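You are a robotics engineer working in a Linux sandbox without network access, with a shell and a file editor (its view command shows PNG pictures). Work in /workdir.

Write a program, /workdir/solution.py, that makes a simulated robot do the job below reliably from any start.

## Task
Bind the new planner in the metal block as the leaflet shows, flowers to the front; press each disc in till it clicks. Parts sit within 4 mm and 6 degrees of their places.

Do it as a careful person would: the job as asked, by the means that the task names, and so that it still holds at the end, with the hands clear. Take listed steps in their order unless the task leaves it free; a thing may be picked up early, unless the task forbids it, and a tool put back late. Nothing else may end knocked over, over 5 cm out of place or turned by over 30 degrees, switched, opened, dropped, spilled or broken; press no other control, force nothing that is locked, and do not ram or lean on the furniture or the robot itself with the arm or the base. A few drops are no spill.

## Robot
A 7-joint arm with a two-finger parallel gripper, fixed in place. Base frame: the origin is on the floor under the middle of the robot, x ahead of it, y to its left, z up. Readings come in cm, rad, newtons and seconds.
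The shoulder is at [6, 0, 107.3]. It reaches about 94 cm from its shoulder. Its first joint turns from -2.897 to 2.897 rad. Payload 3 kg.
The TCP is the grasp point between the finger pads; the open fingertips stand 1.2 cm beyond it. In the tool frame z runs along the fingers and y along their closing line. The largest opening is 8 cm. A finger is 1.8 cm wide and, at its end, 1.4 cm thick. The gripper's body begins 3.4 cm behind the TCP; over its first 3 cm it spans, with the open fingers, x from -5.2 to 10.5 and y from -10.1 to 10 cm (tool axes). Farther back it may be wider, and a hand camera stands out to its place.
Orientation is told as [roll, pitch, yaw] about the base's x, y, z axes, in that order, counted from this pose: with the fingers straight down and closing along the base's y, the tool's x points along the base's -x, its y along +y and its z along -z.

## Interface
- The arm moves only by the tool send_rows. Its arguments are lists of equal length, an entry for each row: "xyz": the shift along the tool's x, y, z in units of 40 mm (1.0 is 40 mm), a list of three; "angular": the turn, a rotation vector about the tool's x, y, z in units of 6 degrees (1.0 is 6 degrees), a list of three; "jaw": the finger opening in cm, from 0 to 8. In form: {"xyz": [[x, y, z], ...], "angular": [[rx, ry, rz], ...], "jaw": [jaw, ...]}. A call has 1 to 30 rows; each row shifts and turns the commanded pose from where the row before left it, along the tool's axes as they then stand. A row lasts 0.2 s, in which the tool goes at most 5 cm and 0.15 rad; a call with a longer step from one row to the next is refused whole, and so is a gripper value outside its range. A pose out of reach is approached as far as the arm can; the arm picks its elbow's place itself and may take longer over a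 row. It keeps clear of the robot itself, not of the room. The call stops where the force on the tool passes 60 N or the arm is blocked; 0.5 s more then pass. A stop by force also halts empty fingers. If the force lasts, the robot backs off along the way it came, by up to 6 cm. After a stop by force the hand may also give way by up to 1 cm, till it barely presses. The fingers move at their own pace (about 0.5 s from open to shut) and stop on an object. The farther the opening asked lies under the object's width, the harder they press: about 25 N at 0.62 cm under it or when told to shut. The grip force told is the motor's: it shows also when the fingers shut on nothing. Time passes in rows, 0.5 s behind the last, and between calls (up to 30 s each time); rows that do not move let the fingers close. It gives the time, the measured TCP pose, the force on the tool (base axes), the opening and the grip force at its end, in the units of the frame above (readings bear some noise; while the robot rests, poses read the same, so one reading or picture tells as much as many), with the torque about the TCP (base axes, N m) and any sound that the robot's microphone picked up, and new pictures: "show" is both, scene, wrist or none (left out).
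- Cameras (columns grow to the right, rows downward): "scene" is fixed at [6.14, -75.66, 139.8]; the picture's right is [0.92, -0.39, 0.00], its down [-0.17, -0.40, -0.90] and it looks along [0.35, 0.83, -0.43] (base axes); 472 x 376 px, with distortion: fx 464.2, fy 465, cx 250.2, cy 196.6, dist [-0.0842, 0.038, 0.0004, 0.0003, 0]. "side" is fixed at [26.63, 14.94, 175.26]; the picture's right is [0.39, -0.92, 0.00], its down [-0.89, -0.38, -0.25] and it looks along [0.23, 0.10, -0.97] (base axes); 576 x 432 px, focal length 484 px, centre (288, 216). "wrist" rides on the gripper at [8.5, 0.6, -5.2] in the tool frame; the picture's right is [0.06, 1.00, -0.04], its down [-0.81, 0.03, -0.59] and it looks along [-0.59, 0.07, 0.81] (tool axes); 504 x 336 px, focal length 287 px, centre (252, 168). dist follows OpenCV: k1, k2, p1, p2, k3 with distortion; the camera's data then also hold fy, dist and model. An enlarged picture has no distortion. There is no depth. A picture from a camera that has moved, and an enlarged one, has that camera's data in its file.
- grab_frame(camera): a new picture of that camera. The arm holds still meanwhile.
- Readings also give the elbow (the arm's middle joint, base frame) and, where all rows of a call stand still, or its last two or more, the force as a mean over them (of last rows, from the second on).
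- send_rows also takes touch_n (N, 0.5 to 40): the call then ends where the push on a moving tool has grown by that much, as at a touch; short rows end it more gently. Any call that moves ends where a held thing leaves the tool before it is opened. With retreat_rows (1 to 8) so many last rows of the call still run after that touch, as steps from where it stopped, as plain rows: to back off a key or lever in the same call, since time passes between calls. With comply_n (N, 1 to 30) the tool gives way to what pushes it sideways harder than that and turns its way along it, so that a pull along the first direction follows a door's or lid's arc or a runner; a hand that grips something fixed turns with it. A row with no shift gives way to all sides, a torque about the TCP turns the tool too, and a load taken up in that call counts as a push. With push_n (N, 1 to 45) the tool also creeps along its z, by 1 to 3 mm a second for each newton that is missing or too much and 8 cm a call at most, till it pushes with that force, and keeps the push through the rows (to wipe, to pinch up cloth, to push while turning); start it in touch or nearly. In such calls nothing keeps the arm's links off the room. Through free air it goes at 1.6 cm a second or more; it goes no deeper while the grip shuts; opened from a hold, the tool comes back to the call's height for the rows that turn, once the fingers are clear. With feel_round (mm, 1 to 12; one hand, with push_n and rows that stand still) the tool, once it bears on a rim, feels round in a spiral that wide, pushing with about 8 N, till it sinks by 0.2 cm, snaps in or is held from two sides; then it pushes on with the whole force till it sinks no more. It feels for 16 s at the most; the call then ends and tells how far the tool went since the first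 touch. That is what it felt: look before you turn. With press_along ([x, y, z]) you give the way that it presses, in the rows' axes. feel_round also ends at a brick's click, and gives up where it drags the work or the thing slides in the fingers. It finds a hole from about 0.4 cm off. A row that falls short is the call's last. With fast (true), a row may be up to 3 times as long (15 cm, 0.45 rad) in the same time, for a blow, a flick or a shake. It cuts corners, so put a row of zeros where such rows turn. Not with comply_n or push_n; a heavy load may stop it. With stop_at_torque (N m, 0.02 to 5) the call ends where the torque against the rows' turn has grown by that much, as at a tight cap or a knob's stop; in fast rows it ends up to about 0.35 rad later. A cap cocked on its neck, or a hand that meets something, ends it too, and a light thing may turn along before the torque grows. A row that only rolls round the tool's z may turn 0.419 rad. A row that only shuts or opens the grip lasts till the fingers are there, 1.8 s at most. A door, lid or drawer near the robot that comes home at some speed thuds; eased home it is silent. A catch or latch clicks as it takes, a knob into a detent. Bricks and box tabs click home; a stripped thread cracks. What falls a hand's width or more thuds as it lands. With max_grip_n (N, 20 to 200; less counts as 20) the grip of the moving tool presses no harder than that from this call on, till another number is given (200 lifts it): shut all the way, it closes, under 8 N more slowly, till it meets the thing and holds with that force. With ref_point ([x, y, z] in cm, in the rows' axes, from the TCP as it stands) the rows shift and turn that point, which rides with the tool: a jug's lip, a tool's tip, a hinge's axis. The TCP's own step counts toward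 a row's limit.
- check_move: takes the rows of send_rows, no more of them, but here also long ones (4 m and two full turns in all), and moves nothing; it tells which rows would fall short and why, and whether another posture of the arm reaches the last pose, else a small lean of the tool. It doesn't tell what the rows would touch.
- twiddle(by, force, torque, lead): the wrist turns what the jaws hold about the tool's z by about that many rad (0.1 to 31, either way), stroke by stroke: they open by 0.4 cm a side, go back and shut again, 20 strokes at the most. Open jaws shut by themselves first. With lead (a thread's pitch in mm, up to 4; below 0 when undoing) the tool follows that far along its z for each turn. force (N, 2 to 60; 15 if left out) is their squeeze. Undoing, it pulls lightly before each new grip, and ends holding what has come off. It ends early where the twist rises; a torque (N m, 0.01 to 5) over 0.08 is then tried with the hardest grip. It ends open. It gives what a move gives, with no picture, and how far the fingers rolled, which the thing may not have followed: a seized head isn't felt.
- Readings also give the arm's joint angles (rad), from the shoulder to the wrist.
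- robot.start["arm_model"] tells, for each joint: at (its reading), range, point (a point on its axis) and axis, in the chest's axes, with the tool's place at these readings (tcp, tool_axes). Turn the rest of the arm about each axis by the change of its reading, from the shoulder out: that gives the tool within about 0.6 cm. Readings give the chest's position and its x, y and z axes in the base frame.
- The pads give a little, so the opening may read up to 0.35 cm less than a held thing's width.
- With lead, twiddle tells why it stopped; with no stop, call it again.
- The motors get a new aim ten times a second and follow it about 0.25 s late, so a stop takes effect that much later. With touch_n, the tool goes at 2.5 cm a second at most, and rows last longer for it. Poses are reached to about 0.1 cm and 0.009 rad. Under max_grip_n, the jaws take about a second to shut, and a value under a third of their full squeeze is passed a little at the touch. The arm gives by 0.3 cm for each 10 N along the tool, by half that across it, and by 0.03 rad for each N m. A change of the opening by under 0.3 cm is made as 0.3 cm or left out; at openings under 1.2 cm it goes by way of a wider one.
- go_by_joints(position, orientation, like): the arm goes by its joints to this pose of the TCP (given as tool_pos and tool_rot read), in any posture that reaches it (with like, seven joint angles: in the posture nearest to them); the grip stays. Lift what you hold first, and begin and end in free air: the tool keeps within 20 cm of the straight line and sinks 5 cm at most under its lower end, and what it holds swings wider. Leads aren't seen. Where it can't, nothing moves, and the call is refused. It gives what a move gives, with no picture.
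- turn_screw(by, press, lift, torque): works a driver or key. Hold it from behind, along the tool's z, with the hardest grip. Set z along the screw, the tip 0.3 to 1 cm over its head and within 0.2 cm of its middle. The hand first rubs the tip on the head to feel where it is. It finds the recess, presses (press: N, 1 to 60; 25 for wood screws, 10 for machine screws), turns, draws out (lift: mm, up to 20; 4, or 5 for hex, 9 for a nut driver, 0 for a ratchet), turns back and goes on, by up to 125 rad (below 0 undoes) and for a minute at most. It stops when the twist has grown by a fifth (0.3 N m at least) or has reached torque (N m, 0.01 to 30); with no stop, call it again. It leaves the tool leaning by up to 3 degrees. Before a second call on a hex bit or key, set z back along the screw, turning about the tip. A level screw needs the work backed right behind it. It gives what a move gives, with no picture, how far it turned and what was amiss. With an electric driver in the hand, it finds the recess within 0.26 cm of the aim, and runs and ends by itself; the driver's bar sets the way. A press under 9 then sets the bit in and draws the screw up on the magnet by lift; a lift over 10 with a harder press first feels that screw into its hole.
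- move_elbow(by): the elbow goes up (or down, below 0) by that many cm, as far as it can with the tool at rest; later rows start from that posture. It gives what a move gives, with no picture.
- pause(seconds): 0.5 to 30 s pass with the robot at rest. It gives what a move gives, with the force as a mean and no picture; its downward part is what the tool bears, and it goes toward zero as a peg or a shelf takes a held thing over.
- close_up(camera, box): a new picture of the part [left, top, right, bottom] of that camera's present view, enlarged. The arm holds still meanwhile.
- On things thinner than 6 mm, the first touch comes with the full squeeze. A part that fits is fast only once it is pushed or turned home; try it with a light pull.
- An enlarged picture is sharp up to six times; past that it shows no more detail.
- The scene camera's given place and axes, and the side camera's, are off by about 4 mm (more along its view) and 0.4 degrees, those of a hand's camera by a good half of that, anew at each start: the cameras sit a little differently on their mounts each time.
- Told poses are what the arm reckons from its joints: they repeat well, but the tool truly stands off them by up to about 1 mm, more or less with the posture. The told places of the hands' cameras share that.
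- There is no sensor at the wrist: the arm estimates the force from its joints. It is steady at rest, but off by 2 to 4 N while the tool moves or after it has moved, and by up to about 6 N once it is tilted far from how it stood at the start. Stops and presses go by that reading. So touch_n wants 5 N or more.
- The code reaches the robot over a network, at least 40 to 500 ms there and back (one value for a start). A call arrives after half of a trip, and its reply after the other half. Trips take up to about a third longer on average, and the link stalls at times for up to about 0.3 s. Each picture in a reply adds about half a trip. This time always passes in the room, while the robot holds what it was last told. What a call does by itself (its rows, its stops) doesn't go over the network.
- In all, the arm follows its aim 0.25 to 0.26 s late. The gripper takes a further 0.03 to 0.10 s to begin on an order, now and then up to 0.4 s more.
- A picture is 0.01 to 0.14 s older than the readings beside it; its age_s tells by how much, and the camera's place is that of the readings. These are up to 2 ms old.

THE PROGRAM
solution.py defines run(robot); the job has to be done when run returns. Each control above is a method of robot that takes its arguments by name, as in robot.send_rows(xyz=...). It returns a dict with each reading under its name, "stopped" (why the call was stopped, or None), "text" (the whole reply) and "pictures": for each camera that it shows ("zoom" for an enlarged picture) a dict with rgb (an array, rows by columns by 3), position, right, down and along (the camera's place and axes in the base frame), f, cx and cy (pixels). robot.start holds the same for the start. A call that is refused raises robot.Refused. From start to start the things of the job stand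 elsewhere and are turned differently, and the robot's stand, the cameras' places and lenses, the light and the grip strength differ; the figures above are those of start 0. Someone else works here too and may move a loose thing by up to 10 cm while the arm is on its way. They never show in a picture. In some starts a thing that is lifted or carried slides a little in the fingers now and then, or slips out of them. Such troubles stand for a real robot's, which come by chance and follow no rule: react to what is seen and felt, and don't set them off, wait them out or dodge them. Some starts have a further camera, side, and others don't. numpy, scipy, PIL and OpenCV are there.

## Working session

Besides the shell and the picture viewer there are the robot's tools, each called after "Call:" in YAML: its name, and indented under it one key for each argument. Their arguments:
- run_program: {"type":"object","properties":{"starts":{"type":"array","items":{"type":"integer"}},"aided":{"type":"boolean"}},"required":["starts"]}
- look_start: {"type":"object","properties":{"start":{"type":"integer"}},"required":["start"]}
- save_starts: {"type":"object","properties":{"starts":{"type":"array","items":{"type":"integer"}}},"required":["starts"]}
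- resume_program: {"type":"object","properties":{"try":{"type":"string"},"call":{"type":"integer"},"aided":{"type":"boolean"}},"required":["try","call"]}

Start 0 reads:
t: 0.0
tool_pos: [17.99, 39.41, 103.31]
tool_rot: [0.0, 0.0, 0.0]
contact_force: [0.0, 0.0, 0.0]
moment: [0.0, 0.0, 0.0]
width: 8.0
grasp_force: 0.0
joint angles: [1.269, -0.367, 0.005, 2.56, 0.003, 0.946, 1.272]
elbow: [4.89, -3.42, 139.79]
chest position: [0.01, -0.01, 107.29]
chest axes: [[1.0, 0.0005, 0.0], [-0.0005, 1.0, 0.0], [0.0, 0.0, 1.0]]
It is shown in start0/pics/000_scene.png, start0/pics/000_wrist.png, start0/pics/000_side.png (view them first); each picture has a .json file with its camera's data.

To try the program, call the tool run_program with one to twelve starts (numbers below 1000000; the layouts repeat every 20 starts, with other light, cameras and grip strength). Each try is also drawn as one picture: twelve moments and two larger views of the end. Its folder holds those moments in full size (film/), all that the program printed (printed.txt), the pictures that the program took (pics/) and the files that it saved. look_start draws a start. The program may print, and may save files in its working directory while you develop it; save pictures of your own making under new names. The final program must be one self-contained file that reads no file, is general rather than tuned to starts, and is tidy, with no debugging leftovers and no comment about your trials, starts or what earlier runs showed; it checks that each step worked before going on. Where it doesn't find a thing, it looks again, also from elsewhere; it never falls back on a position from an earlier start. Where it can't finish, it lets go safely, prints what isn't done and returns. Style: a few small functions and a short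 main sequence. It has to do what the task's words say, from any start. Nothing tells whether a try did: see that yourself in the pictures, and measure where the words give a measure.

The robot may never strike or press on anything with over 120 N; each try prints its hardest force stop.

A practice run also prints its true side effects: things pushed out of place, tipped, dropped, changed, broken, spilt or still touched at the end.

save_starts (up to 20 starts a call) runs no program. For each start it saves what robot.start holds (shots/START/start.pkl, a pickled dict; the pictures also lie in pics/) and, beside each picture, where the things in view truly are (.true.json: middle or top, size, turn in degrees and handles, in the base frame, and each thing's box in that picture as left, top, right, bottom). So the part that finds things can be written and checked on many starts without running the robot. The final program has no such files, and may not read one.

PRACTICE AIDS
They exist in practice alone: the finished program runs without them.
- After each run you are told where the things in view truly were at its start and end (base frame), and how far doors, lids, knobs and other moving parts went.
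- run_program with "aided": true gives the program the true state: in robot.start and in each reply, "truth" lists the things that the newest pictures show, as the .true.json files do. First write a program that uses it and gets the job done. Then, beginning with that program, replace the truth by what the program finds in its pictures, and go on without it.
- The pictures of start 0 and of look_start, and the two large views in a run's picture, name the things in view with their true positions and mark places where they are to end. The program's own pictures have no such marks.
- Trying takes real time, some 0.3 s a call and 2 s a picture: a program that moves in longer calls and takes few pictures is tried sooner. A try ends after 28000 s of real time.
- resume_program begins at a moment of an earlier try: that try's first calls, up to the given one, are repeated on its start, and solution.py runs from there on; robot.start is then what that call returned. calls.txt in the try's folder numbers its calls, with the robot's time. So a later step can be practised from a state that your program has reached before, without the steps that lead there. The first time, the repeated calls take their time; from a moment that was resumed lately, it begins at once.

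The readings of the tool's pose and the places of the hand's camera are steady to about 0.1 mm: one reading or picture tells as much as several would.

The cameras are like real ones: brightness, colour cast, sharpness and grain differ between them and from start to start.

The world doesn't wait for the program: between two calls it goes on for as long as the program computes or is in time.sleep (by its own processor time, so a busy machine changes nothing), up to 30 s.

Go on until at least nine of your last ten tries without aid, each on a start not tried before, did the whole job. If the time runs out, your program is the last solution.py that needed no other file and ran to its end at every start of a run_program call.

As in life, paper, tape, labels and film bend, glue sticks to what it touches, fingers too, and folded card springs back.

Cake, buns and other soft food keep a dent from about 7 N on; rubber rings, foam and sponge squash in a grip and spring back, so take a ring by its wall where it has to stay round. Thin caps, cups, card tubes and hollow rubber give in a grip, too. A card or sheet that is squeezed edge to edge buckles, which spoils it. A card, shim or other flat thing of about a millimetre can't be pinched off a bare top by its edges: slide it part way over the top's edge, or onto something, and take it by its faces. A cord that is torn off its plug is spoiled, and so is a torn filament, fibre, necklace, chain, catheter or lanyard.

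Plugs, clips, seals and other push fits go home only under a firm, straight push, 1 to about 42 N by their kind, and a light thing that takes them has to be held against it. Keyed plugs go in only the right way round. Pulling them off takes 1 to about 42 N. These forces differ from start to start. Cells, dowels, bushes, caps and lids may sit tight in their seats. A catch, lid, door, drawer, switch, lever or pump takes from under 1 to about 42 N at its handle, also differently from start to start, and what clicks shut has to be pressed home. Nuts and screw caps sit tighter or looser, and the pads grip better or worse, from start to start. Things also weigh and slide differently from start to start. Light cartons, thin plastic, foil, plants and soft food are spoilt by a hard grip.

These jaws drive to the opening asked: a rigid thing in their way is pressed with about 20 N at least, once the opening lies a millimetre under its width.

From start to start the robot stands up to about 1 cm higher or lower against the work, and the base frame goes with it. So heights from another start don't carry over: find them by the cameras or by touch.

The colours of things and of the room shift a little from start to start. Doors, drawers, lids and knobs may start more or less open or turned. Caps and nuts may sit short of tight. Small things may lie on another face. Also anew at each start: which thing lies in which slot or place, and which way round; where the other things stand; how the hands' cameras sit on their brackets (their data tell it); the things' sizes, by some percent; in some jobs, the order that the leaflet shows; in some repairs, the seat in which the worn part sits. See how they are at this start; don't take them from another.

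```bash
cd /workdir; ls -laR . | head -50; cat start0/pics/*.json
```

```text
.:
total 16
drwxr-xr-x  4 agent agent 4096 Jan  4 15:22 .
drwxr-xr-x 22 root  root  4096 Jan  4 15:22 ..
drwxr-xr-x  2 agent agent 4096 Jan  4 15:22 pics
drwxr-xr-x  3 agent agent 4096 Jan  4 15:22 start0

./pics:
total 8
drwxr-xr-x 2 agent agent 4096 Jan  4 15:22 .
drwxr-xr-x 4 agent agent 4096 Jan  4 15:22 ..

./start0:
total 12
drwxr-xr-x 3 agent agent 4096 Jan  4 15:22 .
drwxr-xr-x 4 agent agent 4096 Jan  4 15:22 ..
drwxr-xr-x 2 agent agent 4096 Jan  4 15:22 pics

./start0/pics:
total 1036
drwxr-xr-x 2 agent agent   4096 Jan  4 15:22 .
drwxr-xr-x 3 agent agent   4096 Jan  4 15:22 ..
-rw-r--r-- 1 agent agent    272 Jan  1  1970 000_scene.json
-rw-r--r-- 1 agent agent 316134 Jan  1  1970 000_scene.png
-rw-r--r-- 1 agent agent    194 Jan  1  1970 000_side.json
-rw-r--r-- 1 agent agent 458448 Jan  1  1970 000_side.png
-rw-r--r-- 1 agent agent    194 Jan  1  1970 000_wrist.json
-rw-r--r-- 1 agent agent 261348 Jan  1  1970 000_wrist.png
{"position": [6.14, -75.66, 139.8], "right": [0.9218, -0.3876, 0.0], "down": [-0.1683, -0.4004, -0.9008], "along": [0.3491, 0.8304, -0.4343], "f": 464.2, "cx": 250.2, "cy": 196.6, "fy": 465.0, "dist": [-0.0842, 0.038, 0.0004, 0.0003, 0], "model": "radial", "age_s": 0.031}{"position": [26.63, 14.94, 175.26], "right": [0.3874, -0.9219, 0.0], "down": [-0.8926, -0.3751, -0.2503], "along": [0.2308, 0.097, -0.9682], "f": 484.2, "cx": 288.0, "cy": 216.0, "age_s": 0.05}{"position": [9.43, 39.93, 108.5], "right": [-0.0641, 0.9972, 0.0384], "down": [0.8087, 0.0294, 0.5876], "along": [0.5847, 0.0688, -0.8083], "f": 287.4, "cx": 252.0, "cy": 168.0, "age_s": 0.032}
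```

View /workdir/start0/pics/000_scene.png

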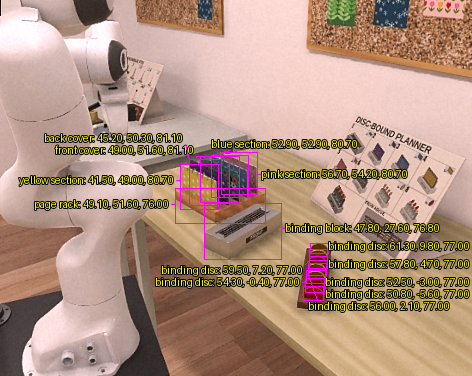

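View /workdir/start0/pics/000_wrist.png

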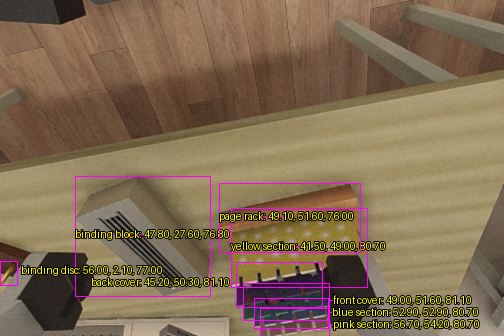

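View /workdir/start0/pics/000_side.png

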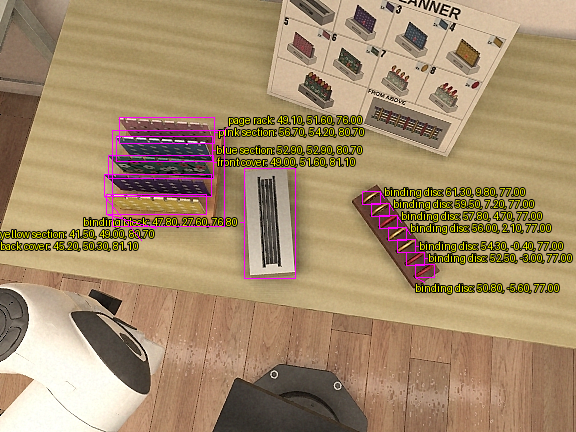

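Call:
save_starts:
  starts: [0,1,2,3,4,5,6,7,8,9,10,11,12,13,14,15,16,17,18,19]

```text
shots/0: start.pkl, pics/000_scene.true.json, pics/000_wrist.true.json, pics/000_side.true.json
shots/1: start.pkl, pics/000_scene.true.json, pics/000_wrist.true.json, pics/000_side.true.json
shots/2: start.pkl, pics/000_scene.true.json, pics/000_wrist.true.json, pics/000_side.true.json
shots/3: start.pkl, pics/000_scene.true.json, pics/000_wrist.true.json, pics/000_side.true.json
shots/4: start.pkl, pics/000_scene.true.json, pics/000_wrist.true.json, pics/000_side.true.json
shots/5: start.pkl, pics/000_scene.true.json, pics/000_wrist.true.json, pics/000_side.true.json
shots/6: start.pkl, pics/000_scene.true.json, pics/000_wrist.true.json, pics/000_side.true.json
shots/7: start.pkl, pics/000_scene.true.json, pics/000_wrist.true.json, pics/000_side.true.json
shots/8: start.pkl, pics/000_scene.true.json, pics/000_wrist.true.json, pics/000_side.true.json
shots/9: start.pkl, pics/000_scene.true.json, pics/000_wrist.true.json, pics/000_side.true.json
shots/10: start.pkl, pics/000_scene.true.json, pics/000_wrist.true.json, pics/000_side.true.json
shots/11: start.pkl, pics/000_scene.true.json, pics/000_wrist.true.json, pics/000_side.true.json
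shots/12: start.pkl, pics/000_scene.true.json, pics/000_wrist.true.json, pics/000_side.true.json
shots/13: start.pkl, pics/000_scene.true.json, pics/000_wrist.true.json, pics/000_side.true.json
shots/14: start.pkl, pics/000_scene.true.json, pics/000_wrist.true.json, pics/000_side.true.json
shots/15: start.pkl, pics/000_scene.true.json, pics/000_wrist.true.json, pics/000_side.true.json
shots/16: start.pkl, pics/000_scene.true.json, pics/000_wrist.true.json, pics/000_side.true.json
shots/17: start.pkl, pics/000_scene.true.json, pics/000_wrist.true.json, pics/000_side.true.json
shots/18: start.pkl, pics/000_scene.true.json, pics/000_wrist.true.json, pics/000_side.true.json
shots/19: start.pkl, pics/000_scene.true.json, pics/000_wrist.true.json, pics/000_side.true.json
```

```bash
cd /workdir; nproc; free -g; python3 -c "import cv2,scipy,numpy;print(cv2.__version__,scipy.__version__,numpy.__version__)"; pip list 2>/dev/null | head -50
```

```text
2
               total        used        free      shared  buff/cache   available
Mem:               3           0           3           0           0           3
Swap:              0           0           0
4.12.0 1.16.1 2.3.5
```

```bash
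cd /workdir; ls shots/0/pics; cat shots/0/pics/000_side.true.json; python3 -c "
import pickle
s=pickle.load(open('shots/0/start.pkl','rb'))
for k,v in s.items():
    if k=='pictures':
        for c,p in v.items(): print(c,{a:(b if a!='rgb' else b.shape) for a,b in p.items()})
    else: print(k,v)
"
```

```text
000_scene.json
000_scene.png
000_scene.true.json
000_side.json
000_side.png
000_side.true.json
000_wrist.json
000_wrist.png
000_wrist.true.json
{"time_s": 0.0, "things": [{"name": "binding block", "centre": [47.8, 27.6, 76.8], "size": [22.0, 9.0, 5.0], "yaw": 27.0, "tilt": 0, "foot_top_z": [74.3, 79.3], "box": [244, 168, 295, 278]}, {"name": "front cover", "centre": [49.0, 51.6, 81.1], "size": [19.0, 0.3, 12.4], "yaw": -71.0, "tilt": 1, "foot_top_z": [74.9, 87.3], "box": [108, 155, 213, 178]}, {"name": "pink section", "centre": [56.7, 54.2, 80.7], "size": [17.8, 0.5, 11.7], "yaw": 109.0, "tilt": 0, "foot_top_z": [74.9, 86.6], "box": [119, 117, 214, 143]}, {"name": "yellow section", "centre": [41.5, 49.0, 80.7], "size": [17.8, 0.5, 11.7], "yaw": 109.0, "tilt": 0, "foot_top_z": [74.9, 86.6], "box": [106, 194, 206, 214]}, {"name": "blue section", "centre": [52.9, 52.9, 80.7], "size": [17.8, 0.5, 11.7], "yaw": 109.0, "tilt": 0, "foot_top_z": [74.9, 86.6], "box": [116, 136, 212, 161]}, {"name": "back cover", "centre": [45.2, 50.3, 81.1], "size": [19.0, 0.3, 12.4], "yaw": -71.0, "tilt": 1, "foot_top_z": [74.9, 87.3], "box": [104, 174, 211, 196]}, {"name": "binding disc", "centre": [61.3, 9.8, 77.0], "size": [0.4, 4.4, 4.4], "yaw": -124.0, "tilt": 4, "foot_top_z": [74.6, 79.3], "box": [362, 191, 380, 204]}, {"name": "binding disc", "centre": [57.8, 4.7, 77.0], "size": [0.4, 4.4, 4.4], "yaw": -124.0, "tilt": 4, "foot_top_z": [74.6, 79.3], "box": [379, 215, 397, 228]}, {"name":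 "binding disc", "centre": [59.5, 7.2, 77.0], "size": [0.4, 4.4, 4.4], "yaw": -124.0, "tilt": 4, "foot_top_z": [74.6, 79.3], "box": [371, 203, 389, 216]}, {"name": "binding disc", "centre": [52.5, -3.0, 77.0], "size": [0.4, 4.4, 4.4], "yaw": -124.0, "tilt": 4, "foot_top_z": [74.6, 79.3], "box": [406, 252, 424, 265]}, {"name": "binding disc", "centre": [54.3, -0.4, 77.0], "size": [0.4, 4.4, 4.4], "yaw": -124.0, "tilt": 4, "foot_top_z": [74.6, 79.3], "box": [397, 239, 415, 252]}, {"name": "binding disc", "centre": [50.8, -5.6, 77.0], "size": [0.4, 4.4, 4.4], "yaw": -126.0, "tilt": 4, "foot_top_z": [74.6, 79.3], "box": [415, 264, 434, 277]}, {"name": "binding disc", "centre": [56.0, 2.1, 77.0], "size": [0.4, 4.4, 4.4], "yaw": -124.0, "tilt": 4, "foot_top_z": [74.6, 79.3], "box": [388, 227, 406, 240]}, {"name": "page rack", "centre": [49.1, 51.6, 76.0], "size": [21.0, 20.0, 3.4], "yaw": -71.0, "tilt": 0, "foot_top_z": [74.3, 77.7], "box": [112, 130, 224, 226]}]}stopped None
text t: 0.0
tool_pos: [17.99, 39.41, 103.31]
tool_rot: [0.0, 0.0, 0.0]
contact_force: [0.0, 0.0, 0.0]
moment: [0.0, 0.0, 0.0]
width: 8.0
grasp_force: 0.0
joint angles: [1.269, -0.367, 0.005, 2.56, 0.003, 0.946, 1.272]
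elbow: [4.89, -3.42, 139.79]
chest position: [0.01, -0.01, 107.29]
chest axes: [[1.0, 0.0005, 0.0], [-0.0005, 1.0, 0.0], [0.0, 0.0, 1.0]]
t 0.0
tool_pos [17.99, 39.41, 103.31]
tool_rot [0.0, 0.0, 0.0]
contact_force [0.0, 0.0, 0.0]
moment [0.0, 0.0, 0.0]
width 8.0
grasp_force 0.0
joint angles [1.269, -0.367, 0.005, 2.56, 0.003, 0.946, 1.272]
elbow [4.89, -3.42, 139.79]
chest position [0.01, -0.01, 107.29]
chest axes [[1.0, 0.0005, 0.0], [-0.0005, 1.0, 0.0], [0.0, 0.0, 1.0]]
scene {'position': array([  6.14, -75.66, 139.8 ]), 'right': array([ 0.9218, -0.3876,  0.    ]), 'down': array([-0.1683, -0.4004, -0.9008]), 'along': array([ 0.3491,  0.8304, -0.4343]), 'f': 464.2, 'cx': 250.2, 'cy': 196.6, 'fy': 465.0, 'dist': array([-0.0842,  0.038 ,  0.0004,  0.0003,  0.    ]), 'model': 'radial', 'age_s': 0.031, 'rgb': (376, 472, 3)}
wrist {'position': array([  9.43,  39.93, 108.5 ]), 'right': array([-0.0641,  0.9972,  0.0384]), 'down': array([0.8087, 0.0294, 0.5876]), 'along': array([ 0.5847,  0.0688, -0.8083]), 'f': 287.4, 'cx': 252.0, 'cy': 168.0, 'age_s': 0.032, 'rgb': (336, 504, 3)}
side {'position': array([ 26.63,  14.94, 175.26]), 'right': array([ 0.3874, -0.9219,  0.    ]), 'down': array([-0.8926, -0.3751, -0.2503]), 'along': array([ 0.2308,  0.097 , -0.9682]), 'f': 484.2, 'cx': 288.0, 'cy': 216.0, 'age_s': 0.05, 'rgb': (432, 576, 3)}
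arm_model {'at': [1.26955, -0.36582, 0.00489, 2.56092, 0.00262, 0.94597, 1.27287], 'range': [[-2.86234, 2.86234], [-1.72788, 1.72788], [-2.86234, 2.86234], [0.10472, 3.03687], [-2.86234, 2.86234], [-0.57596, 3.12414], [-3.64774, 2.07694]], 'point': [[6.0, 0.0, 0.0], [6.0, 0.0, 0.0], [2.65, -10.79, 29.51], [4.89, -3.42, 32.46], [15.44, 30.97, 16.71], [15.44, 30.97, 16.71], [18.03, 39.39, 6.01]], 'axis': [[0.0, 0.0, 1.0], [-0.9549, 0.2968, 0.0], [-0.1061, -0.3415, 0.9339], [-0.9563, 0.2924, -0.0017], [0.2382, 0.7756, -0.5846], [-0.9558, 0.2939, 0.0004], [-0.0002, 0.0006, -1.0]], 'slides': [False, False, False, False, False, False, False], 'tcp': [18.02, 39.4, -3.99], 'tool_axes': [[-1.0, 0.0004, 0.0002], [0.0004, 1.0, 0.0006], [-0.0002, 0.0006, -1.0]]}
```

```bash
cd /workdir; mkdir -p v; python3 -c "
import pickle,numpy as np,cv2
for cam in ['side','scene','wrist']:
  for g in range(2):
    ims=[]
    for i in range(g*10,g*10+10):
        s=pickle.load(open(f'shots/{i}/start.pkl','rb'))
        im=cv2.resize(s['pictures'][cam]['rgb'],(480,360)).copy()
        cv2.putText(im,str(i),(5,25),0,1,(255,0,0),2)
        ims.append(im)
        if cam=='side': print(i,s['tool_pos'],s['tool_rot'],[(c,p['rgb'].shape,p['position'],p['f']) for c,p in s['pictures'].items()])
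    ims+= [ims[0]*0]*2
    cv2.imwrite(f'v/{cam}{g}.png',np.vstack([np.hstack(ims[r*4:r*4+4]) for r in range(3)])[...,::-1])
"
```

```text
0 [17.99, 39.41, 103.31] [0.0, 0.0, 0.0] [('scene', (376, 472, 3), array([  6.14, -75.66, 139.8 ]), 464.2), ('wrist', (336, 504, 3), array([  9.43,  39.93, 108.5 ]), 287.4), ('side', (432, 576, 3), array([ 26.63,  14.94, 175.26]), 484.2)]
1 [49.69, -14.09, 101.47] [0.002, 0.002, -0.002] [('scene', (376, 472, 3), array([ 80.25, -50.82, 108.64]), 408.7), ('wrist', (336, 504, 3), array([ 40.8 , -14.31, 106.47]), 314.7), ('side', (432, 576, 3), array([ 15.37,  38.01, 175.18]), 491.3)]
2 [11.94, 37.88, 99.76] [0.0, -0.002, 0.002] [('scene', (376, 472, 3), array([-47.13,  72.8 , 107.42]), 405.6), ('wrist', (336, 504, 3), array([  3.05,  38.03, 104.62]), 325.7), ('side', (432, 576, 3), array([ 39.46,  25.9 , 180.83]), 375.5)]
3 [16.52, 34.5, 109.89] [0.0, 0.0, 0.0] [('scene', (376, 472, 3), array([109.84,  39.36, 107.54]), 354.7), ('wrist', (336, 504, 3), array([  7.83,  33.95, 115.21]), 292.7), ('side', (432, 576, 3), array([ 11.13,  37.16, 180.45]), 506.0)]
4 [-1.56, 37.8, 99.86] [0.0, 0.0, -0.002] [('scene', (376, 472, 3), array([ 52.27, -36.18, 126.47]), 430.8), ('wrist', (336, 504, 3), array([-10.08,  37.82, 104.96]), 296.2), ('side', (432, 576, 3), array([  7.98,  46.55, 181.96]), 404.7)]
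5 [3.64, 37.99, 100.66] [0.0, 0.0, 0.0] [('scene', (376, 472, 3), array([-49.26,  79.11, 117.88]), 401.1), ('wrist', (336, 504, 3), array([ -4.7 ,  37.38, 105.64]), 332.2), ('side', (432, 576, 3), array([  1.74,  48.9 , 177.7 ]), 367.4)]
6 [49.48, 4.45, 108.13] [0.0, -0.002, 0.0] [('scene', (376, 472, 3), array([ 25.44, -77.5 , 126.43]), 439.7), ('wrist', (336, 504, 3), array([ 40.44,   4.41, 113.45]), 276.0), ('side', (432, 576, 3), array([ 40.36, -13.12, 180.03]), 517.7)]
7 [49.71, 15.56, 100.45] [0.0, 0.0, 0.002] [('scene', (376, 472, 3), array([-61.46,  70.19, 126.23]), 390.1), ('wrist', (336, 504, 3), array([ 40.65,  15.42, 105.82]), 285.8), ('side', (432, 576, 3), array([ 11.14,  28.58, 180.74]), 437.6)]
8 [1.7, 53.21, 107.24] [0.0, -0.002, 0.002] [('scene', (376, 472, 3), array([ 72.62, -23.57, 115.15]), 404.9), ('wrist', (336, 504, 3), array([ -6.92,  53.3 , 112.29]), 340.7), ('side', (432, 576, 3), array([ 27.09,  26.36, 176.24]), 519.1)]
9 [48.65, 1.88, 100.52] [0.0, 0.0, 0.002] [('scene', (376, 472, 3), array([ 17.13, 109.46, 118.49]), 459.6), ('wrist', (336, 504, 3), array([ 39.27,   2.1 , 105.73]), 301.8), ('side', (432, 576, 3), array([ 54.33,  23.31, 182.47]), 379.9)]
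10 [41.28, 4.23, 110.35] [0.0, -0.002, 0.0] [('scene', (376, 472, 3), array([ 60.88, -41.23, 109.23]), 446.1), ('wrist', (336, 504, 3), array([ 32.48,   3.67, 115.54]), 276.4), ('side', (432, 576, 3), array([ 22.83,  44.77, 181.47]), 548.7)]
11 [44.83, 22.55, 103.18] [0.0, 0.0, 0.0] [('scene', (376, 472, 3), array([105.47, -17.59, 117.94]), 340.0), ('wrist', (336, 504, 3), array([ 35.67,  22.78, 108.29]), 287.3), ('side', (432, 576, 3), array([ 51.87,  55.23, 181.89]), 552.1)]
12 [15.91, 49.15, 106.52] [0.0, 0.0, 0.0] [('scene', (376, 472, 3), array([ 91.93,  -8.19, 120.69]), 400.2), ('wrist', (336, 504, 3), array([  7.06,  49.21, 111.42]), 315.5), ('side', (432, 576, 3), array([ 50.48,  52.02, 179.35]), 455.8)]
13 [50.24, -2.1, 108.12] [0.0, 0.0, -0.001] [('scene', (376, 472, 3), array([ 53.95, -59.38, 108.57]), 461.2), ('wrist', (336, 504, 3), array([ 41.66,  -2.68, 113.08]), 329.4), ('side', (432, 576, 3), array([ 32.51,  36.02, 171.14]), 485.8)]
14 [-1.46, 41.0, 103.23] [-0.002, 0.002, -0.002] [('scene', (376, 472, 3), array([ 45.5 , -25.35, 126.62]), 401.7), ('wrist', (336, 504, 3), array([-10.52,  40.72, 108.68]), 318.8), ('side', (432, 576, 3), array([  0.97,  44.61, 171.64]), 400.0)]
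15 [46.39, 7.65, 100.34] [0.0, 0.0, 0.0] [('scene', (376, 472, 3), array([ 70.25, -68.11, 119.07]), 459.6), ('wrist', (336, 504, 3), array([ 37.74,   7.33, 105.21]), 275.5), ('side', (432, 576, 3), array([ 25.99,  39.67, 178.64]), 432.5)]
16 [16.15, 35.85, 107.95] [-0.002, 0.0, 0.0] [('scene', (376, 472, 3), array([ 53.44, -31.1 , 124.77]), 419.1), ('wrist', (336, 504, 3), array([  6.68,  36.25, 113.44]), 298.0), ('side', (432, 576, 3), array([ 18.7 ,  45.7 , 178.67]), 374.3)]
17 [36.28, 14.86, 110.53] [0.0, 0.0, 0.0] [('scene', (376, 472, 3), array([-67.26,  55.4 , 117.66]), 422.1), ('wrist', (336, 504, 3), array([ 27.48,  14.42, 115.69]), 341.2), ('side', (432, 576, 3), array([ 12.46,  30.51, 182.03]), 575.1)]
18 [20.53, 34.76, 102.94] [0.0, 0.0, 0.0] [('scene', (376, 472, 3), array([ 59.98, -42.41, 122.56]), 406.7), ('wrist', (336, 504, 3), array([ 11.63,  34.17, 107.84]), 294.6), ('side', (432, 576, 3), array([  0.75,  54.6 , 180.6 ]), 432.8)]
19 [25.04, 40.93, 104.79] [0.0, 0.0, 0.0] [('scene', (376, 472, 3), array([ 27.41, -33.67, 122.  ]), 382.2), ('wrist', (336, 504, 3), array([ 16.48,  40.82, 109.78]), 332.0), ('side', (432, 576, 3), array([ 34.39,  67.33, 215.86]), 593.5)]
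```

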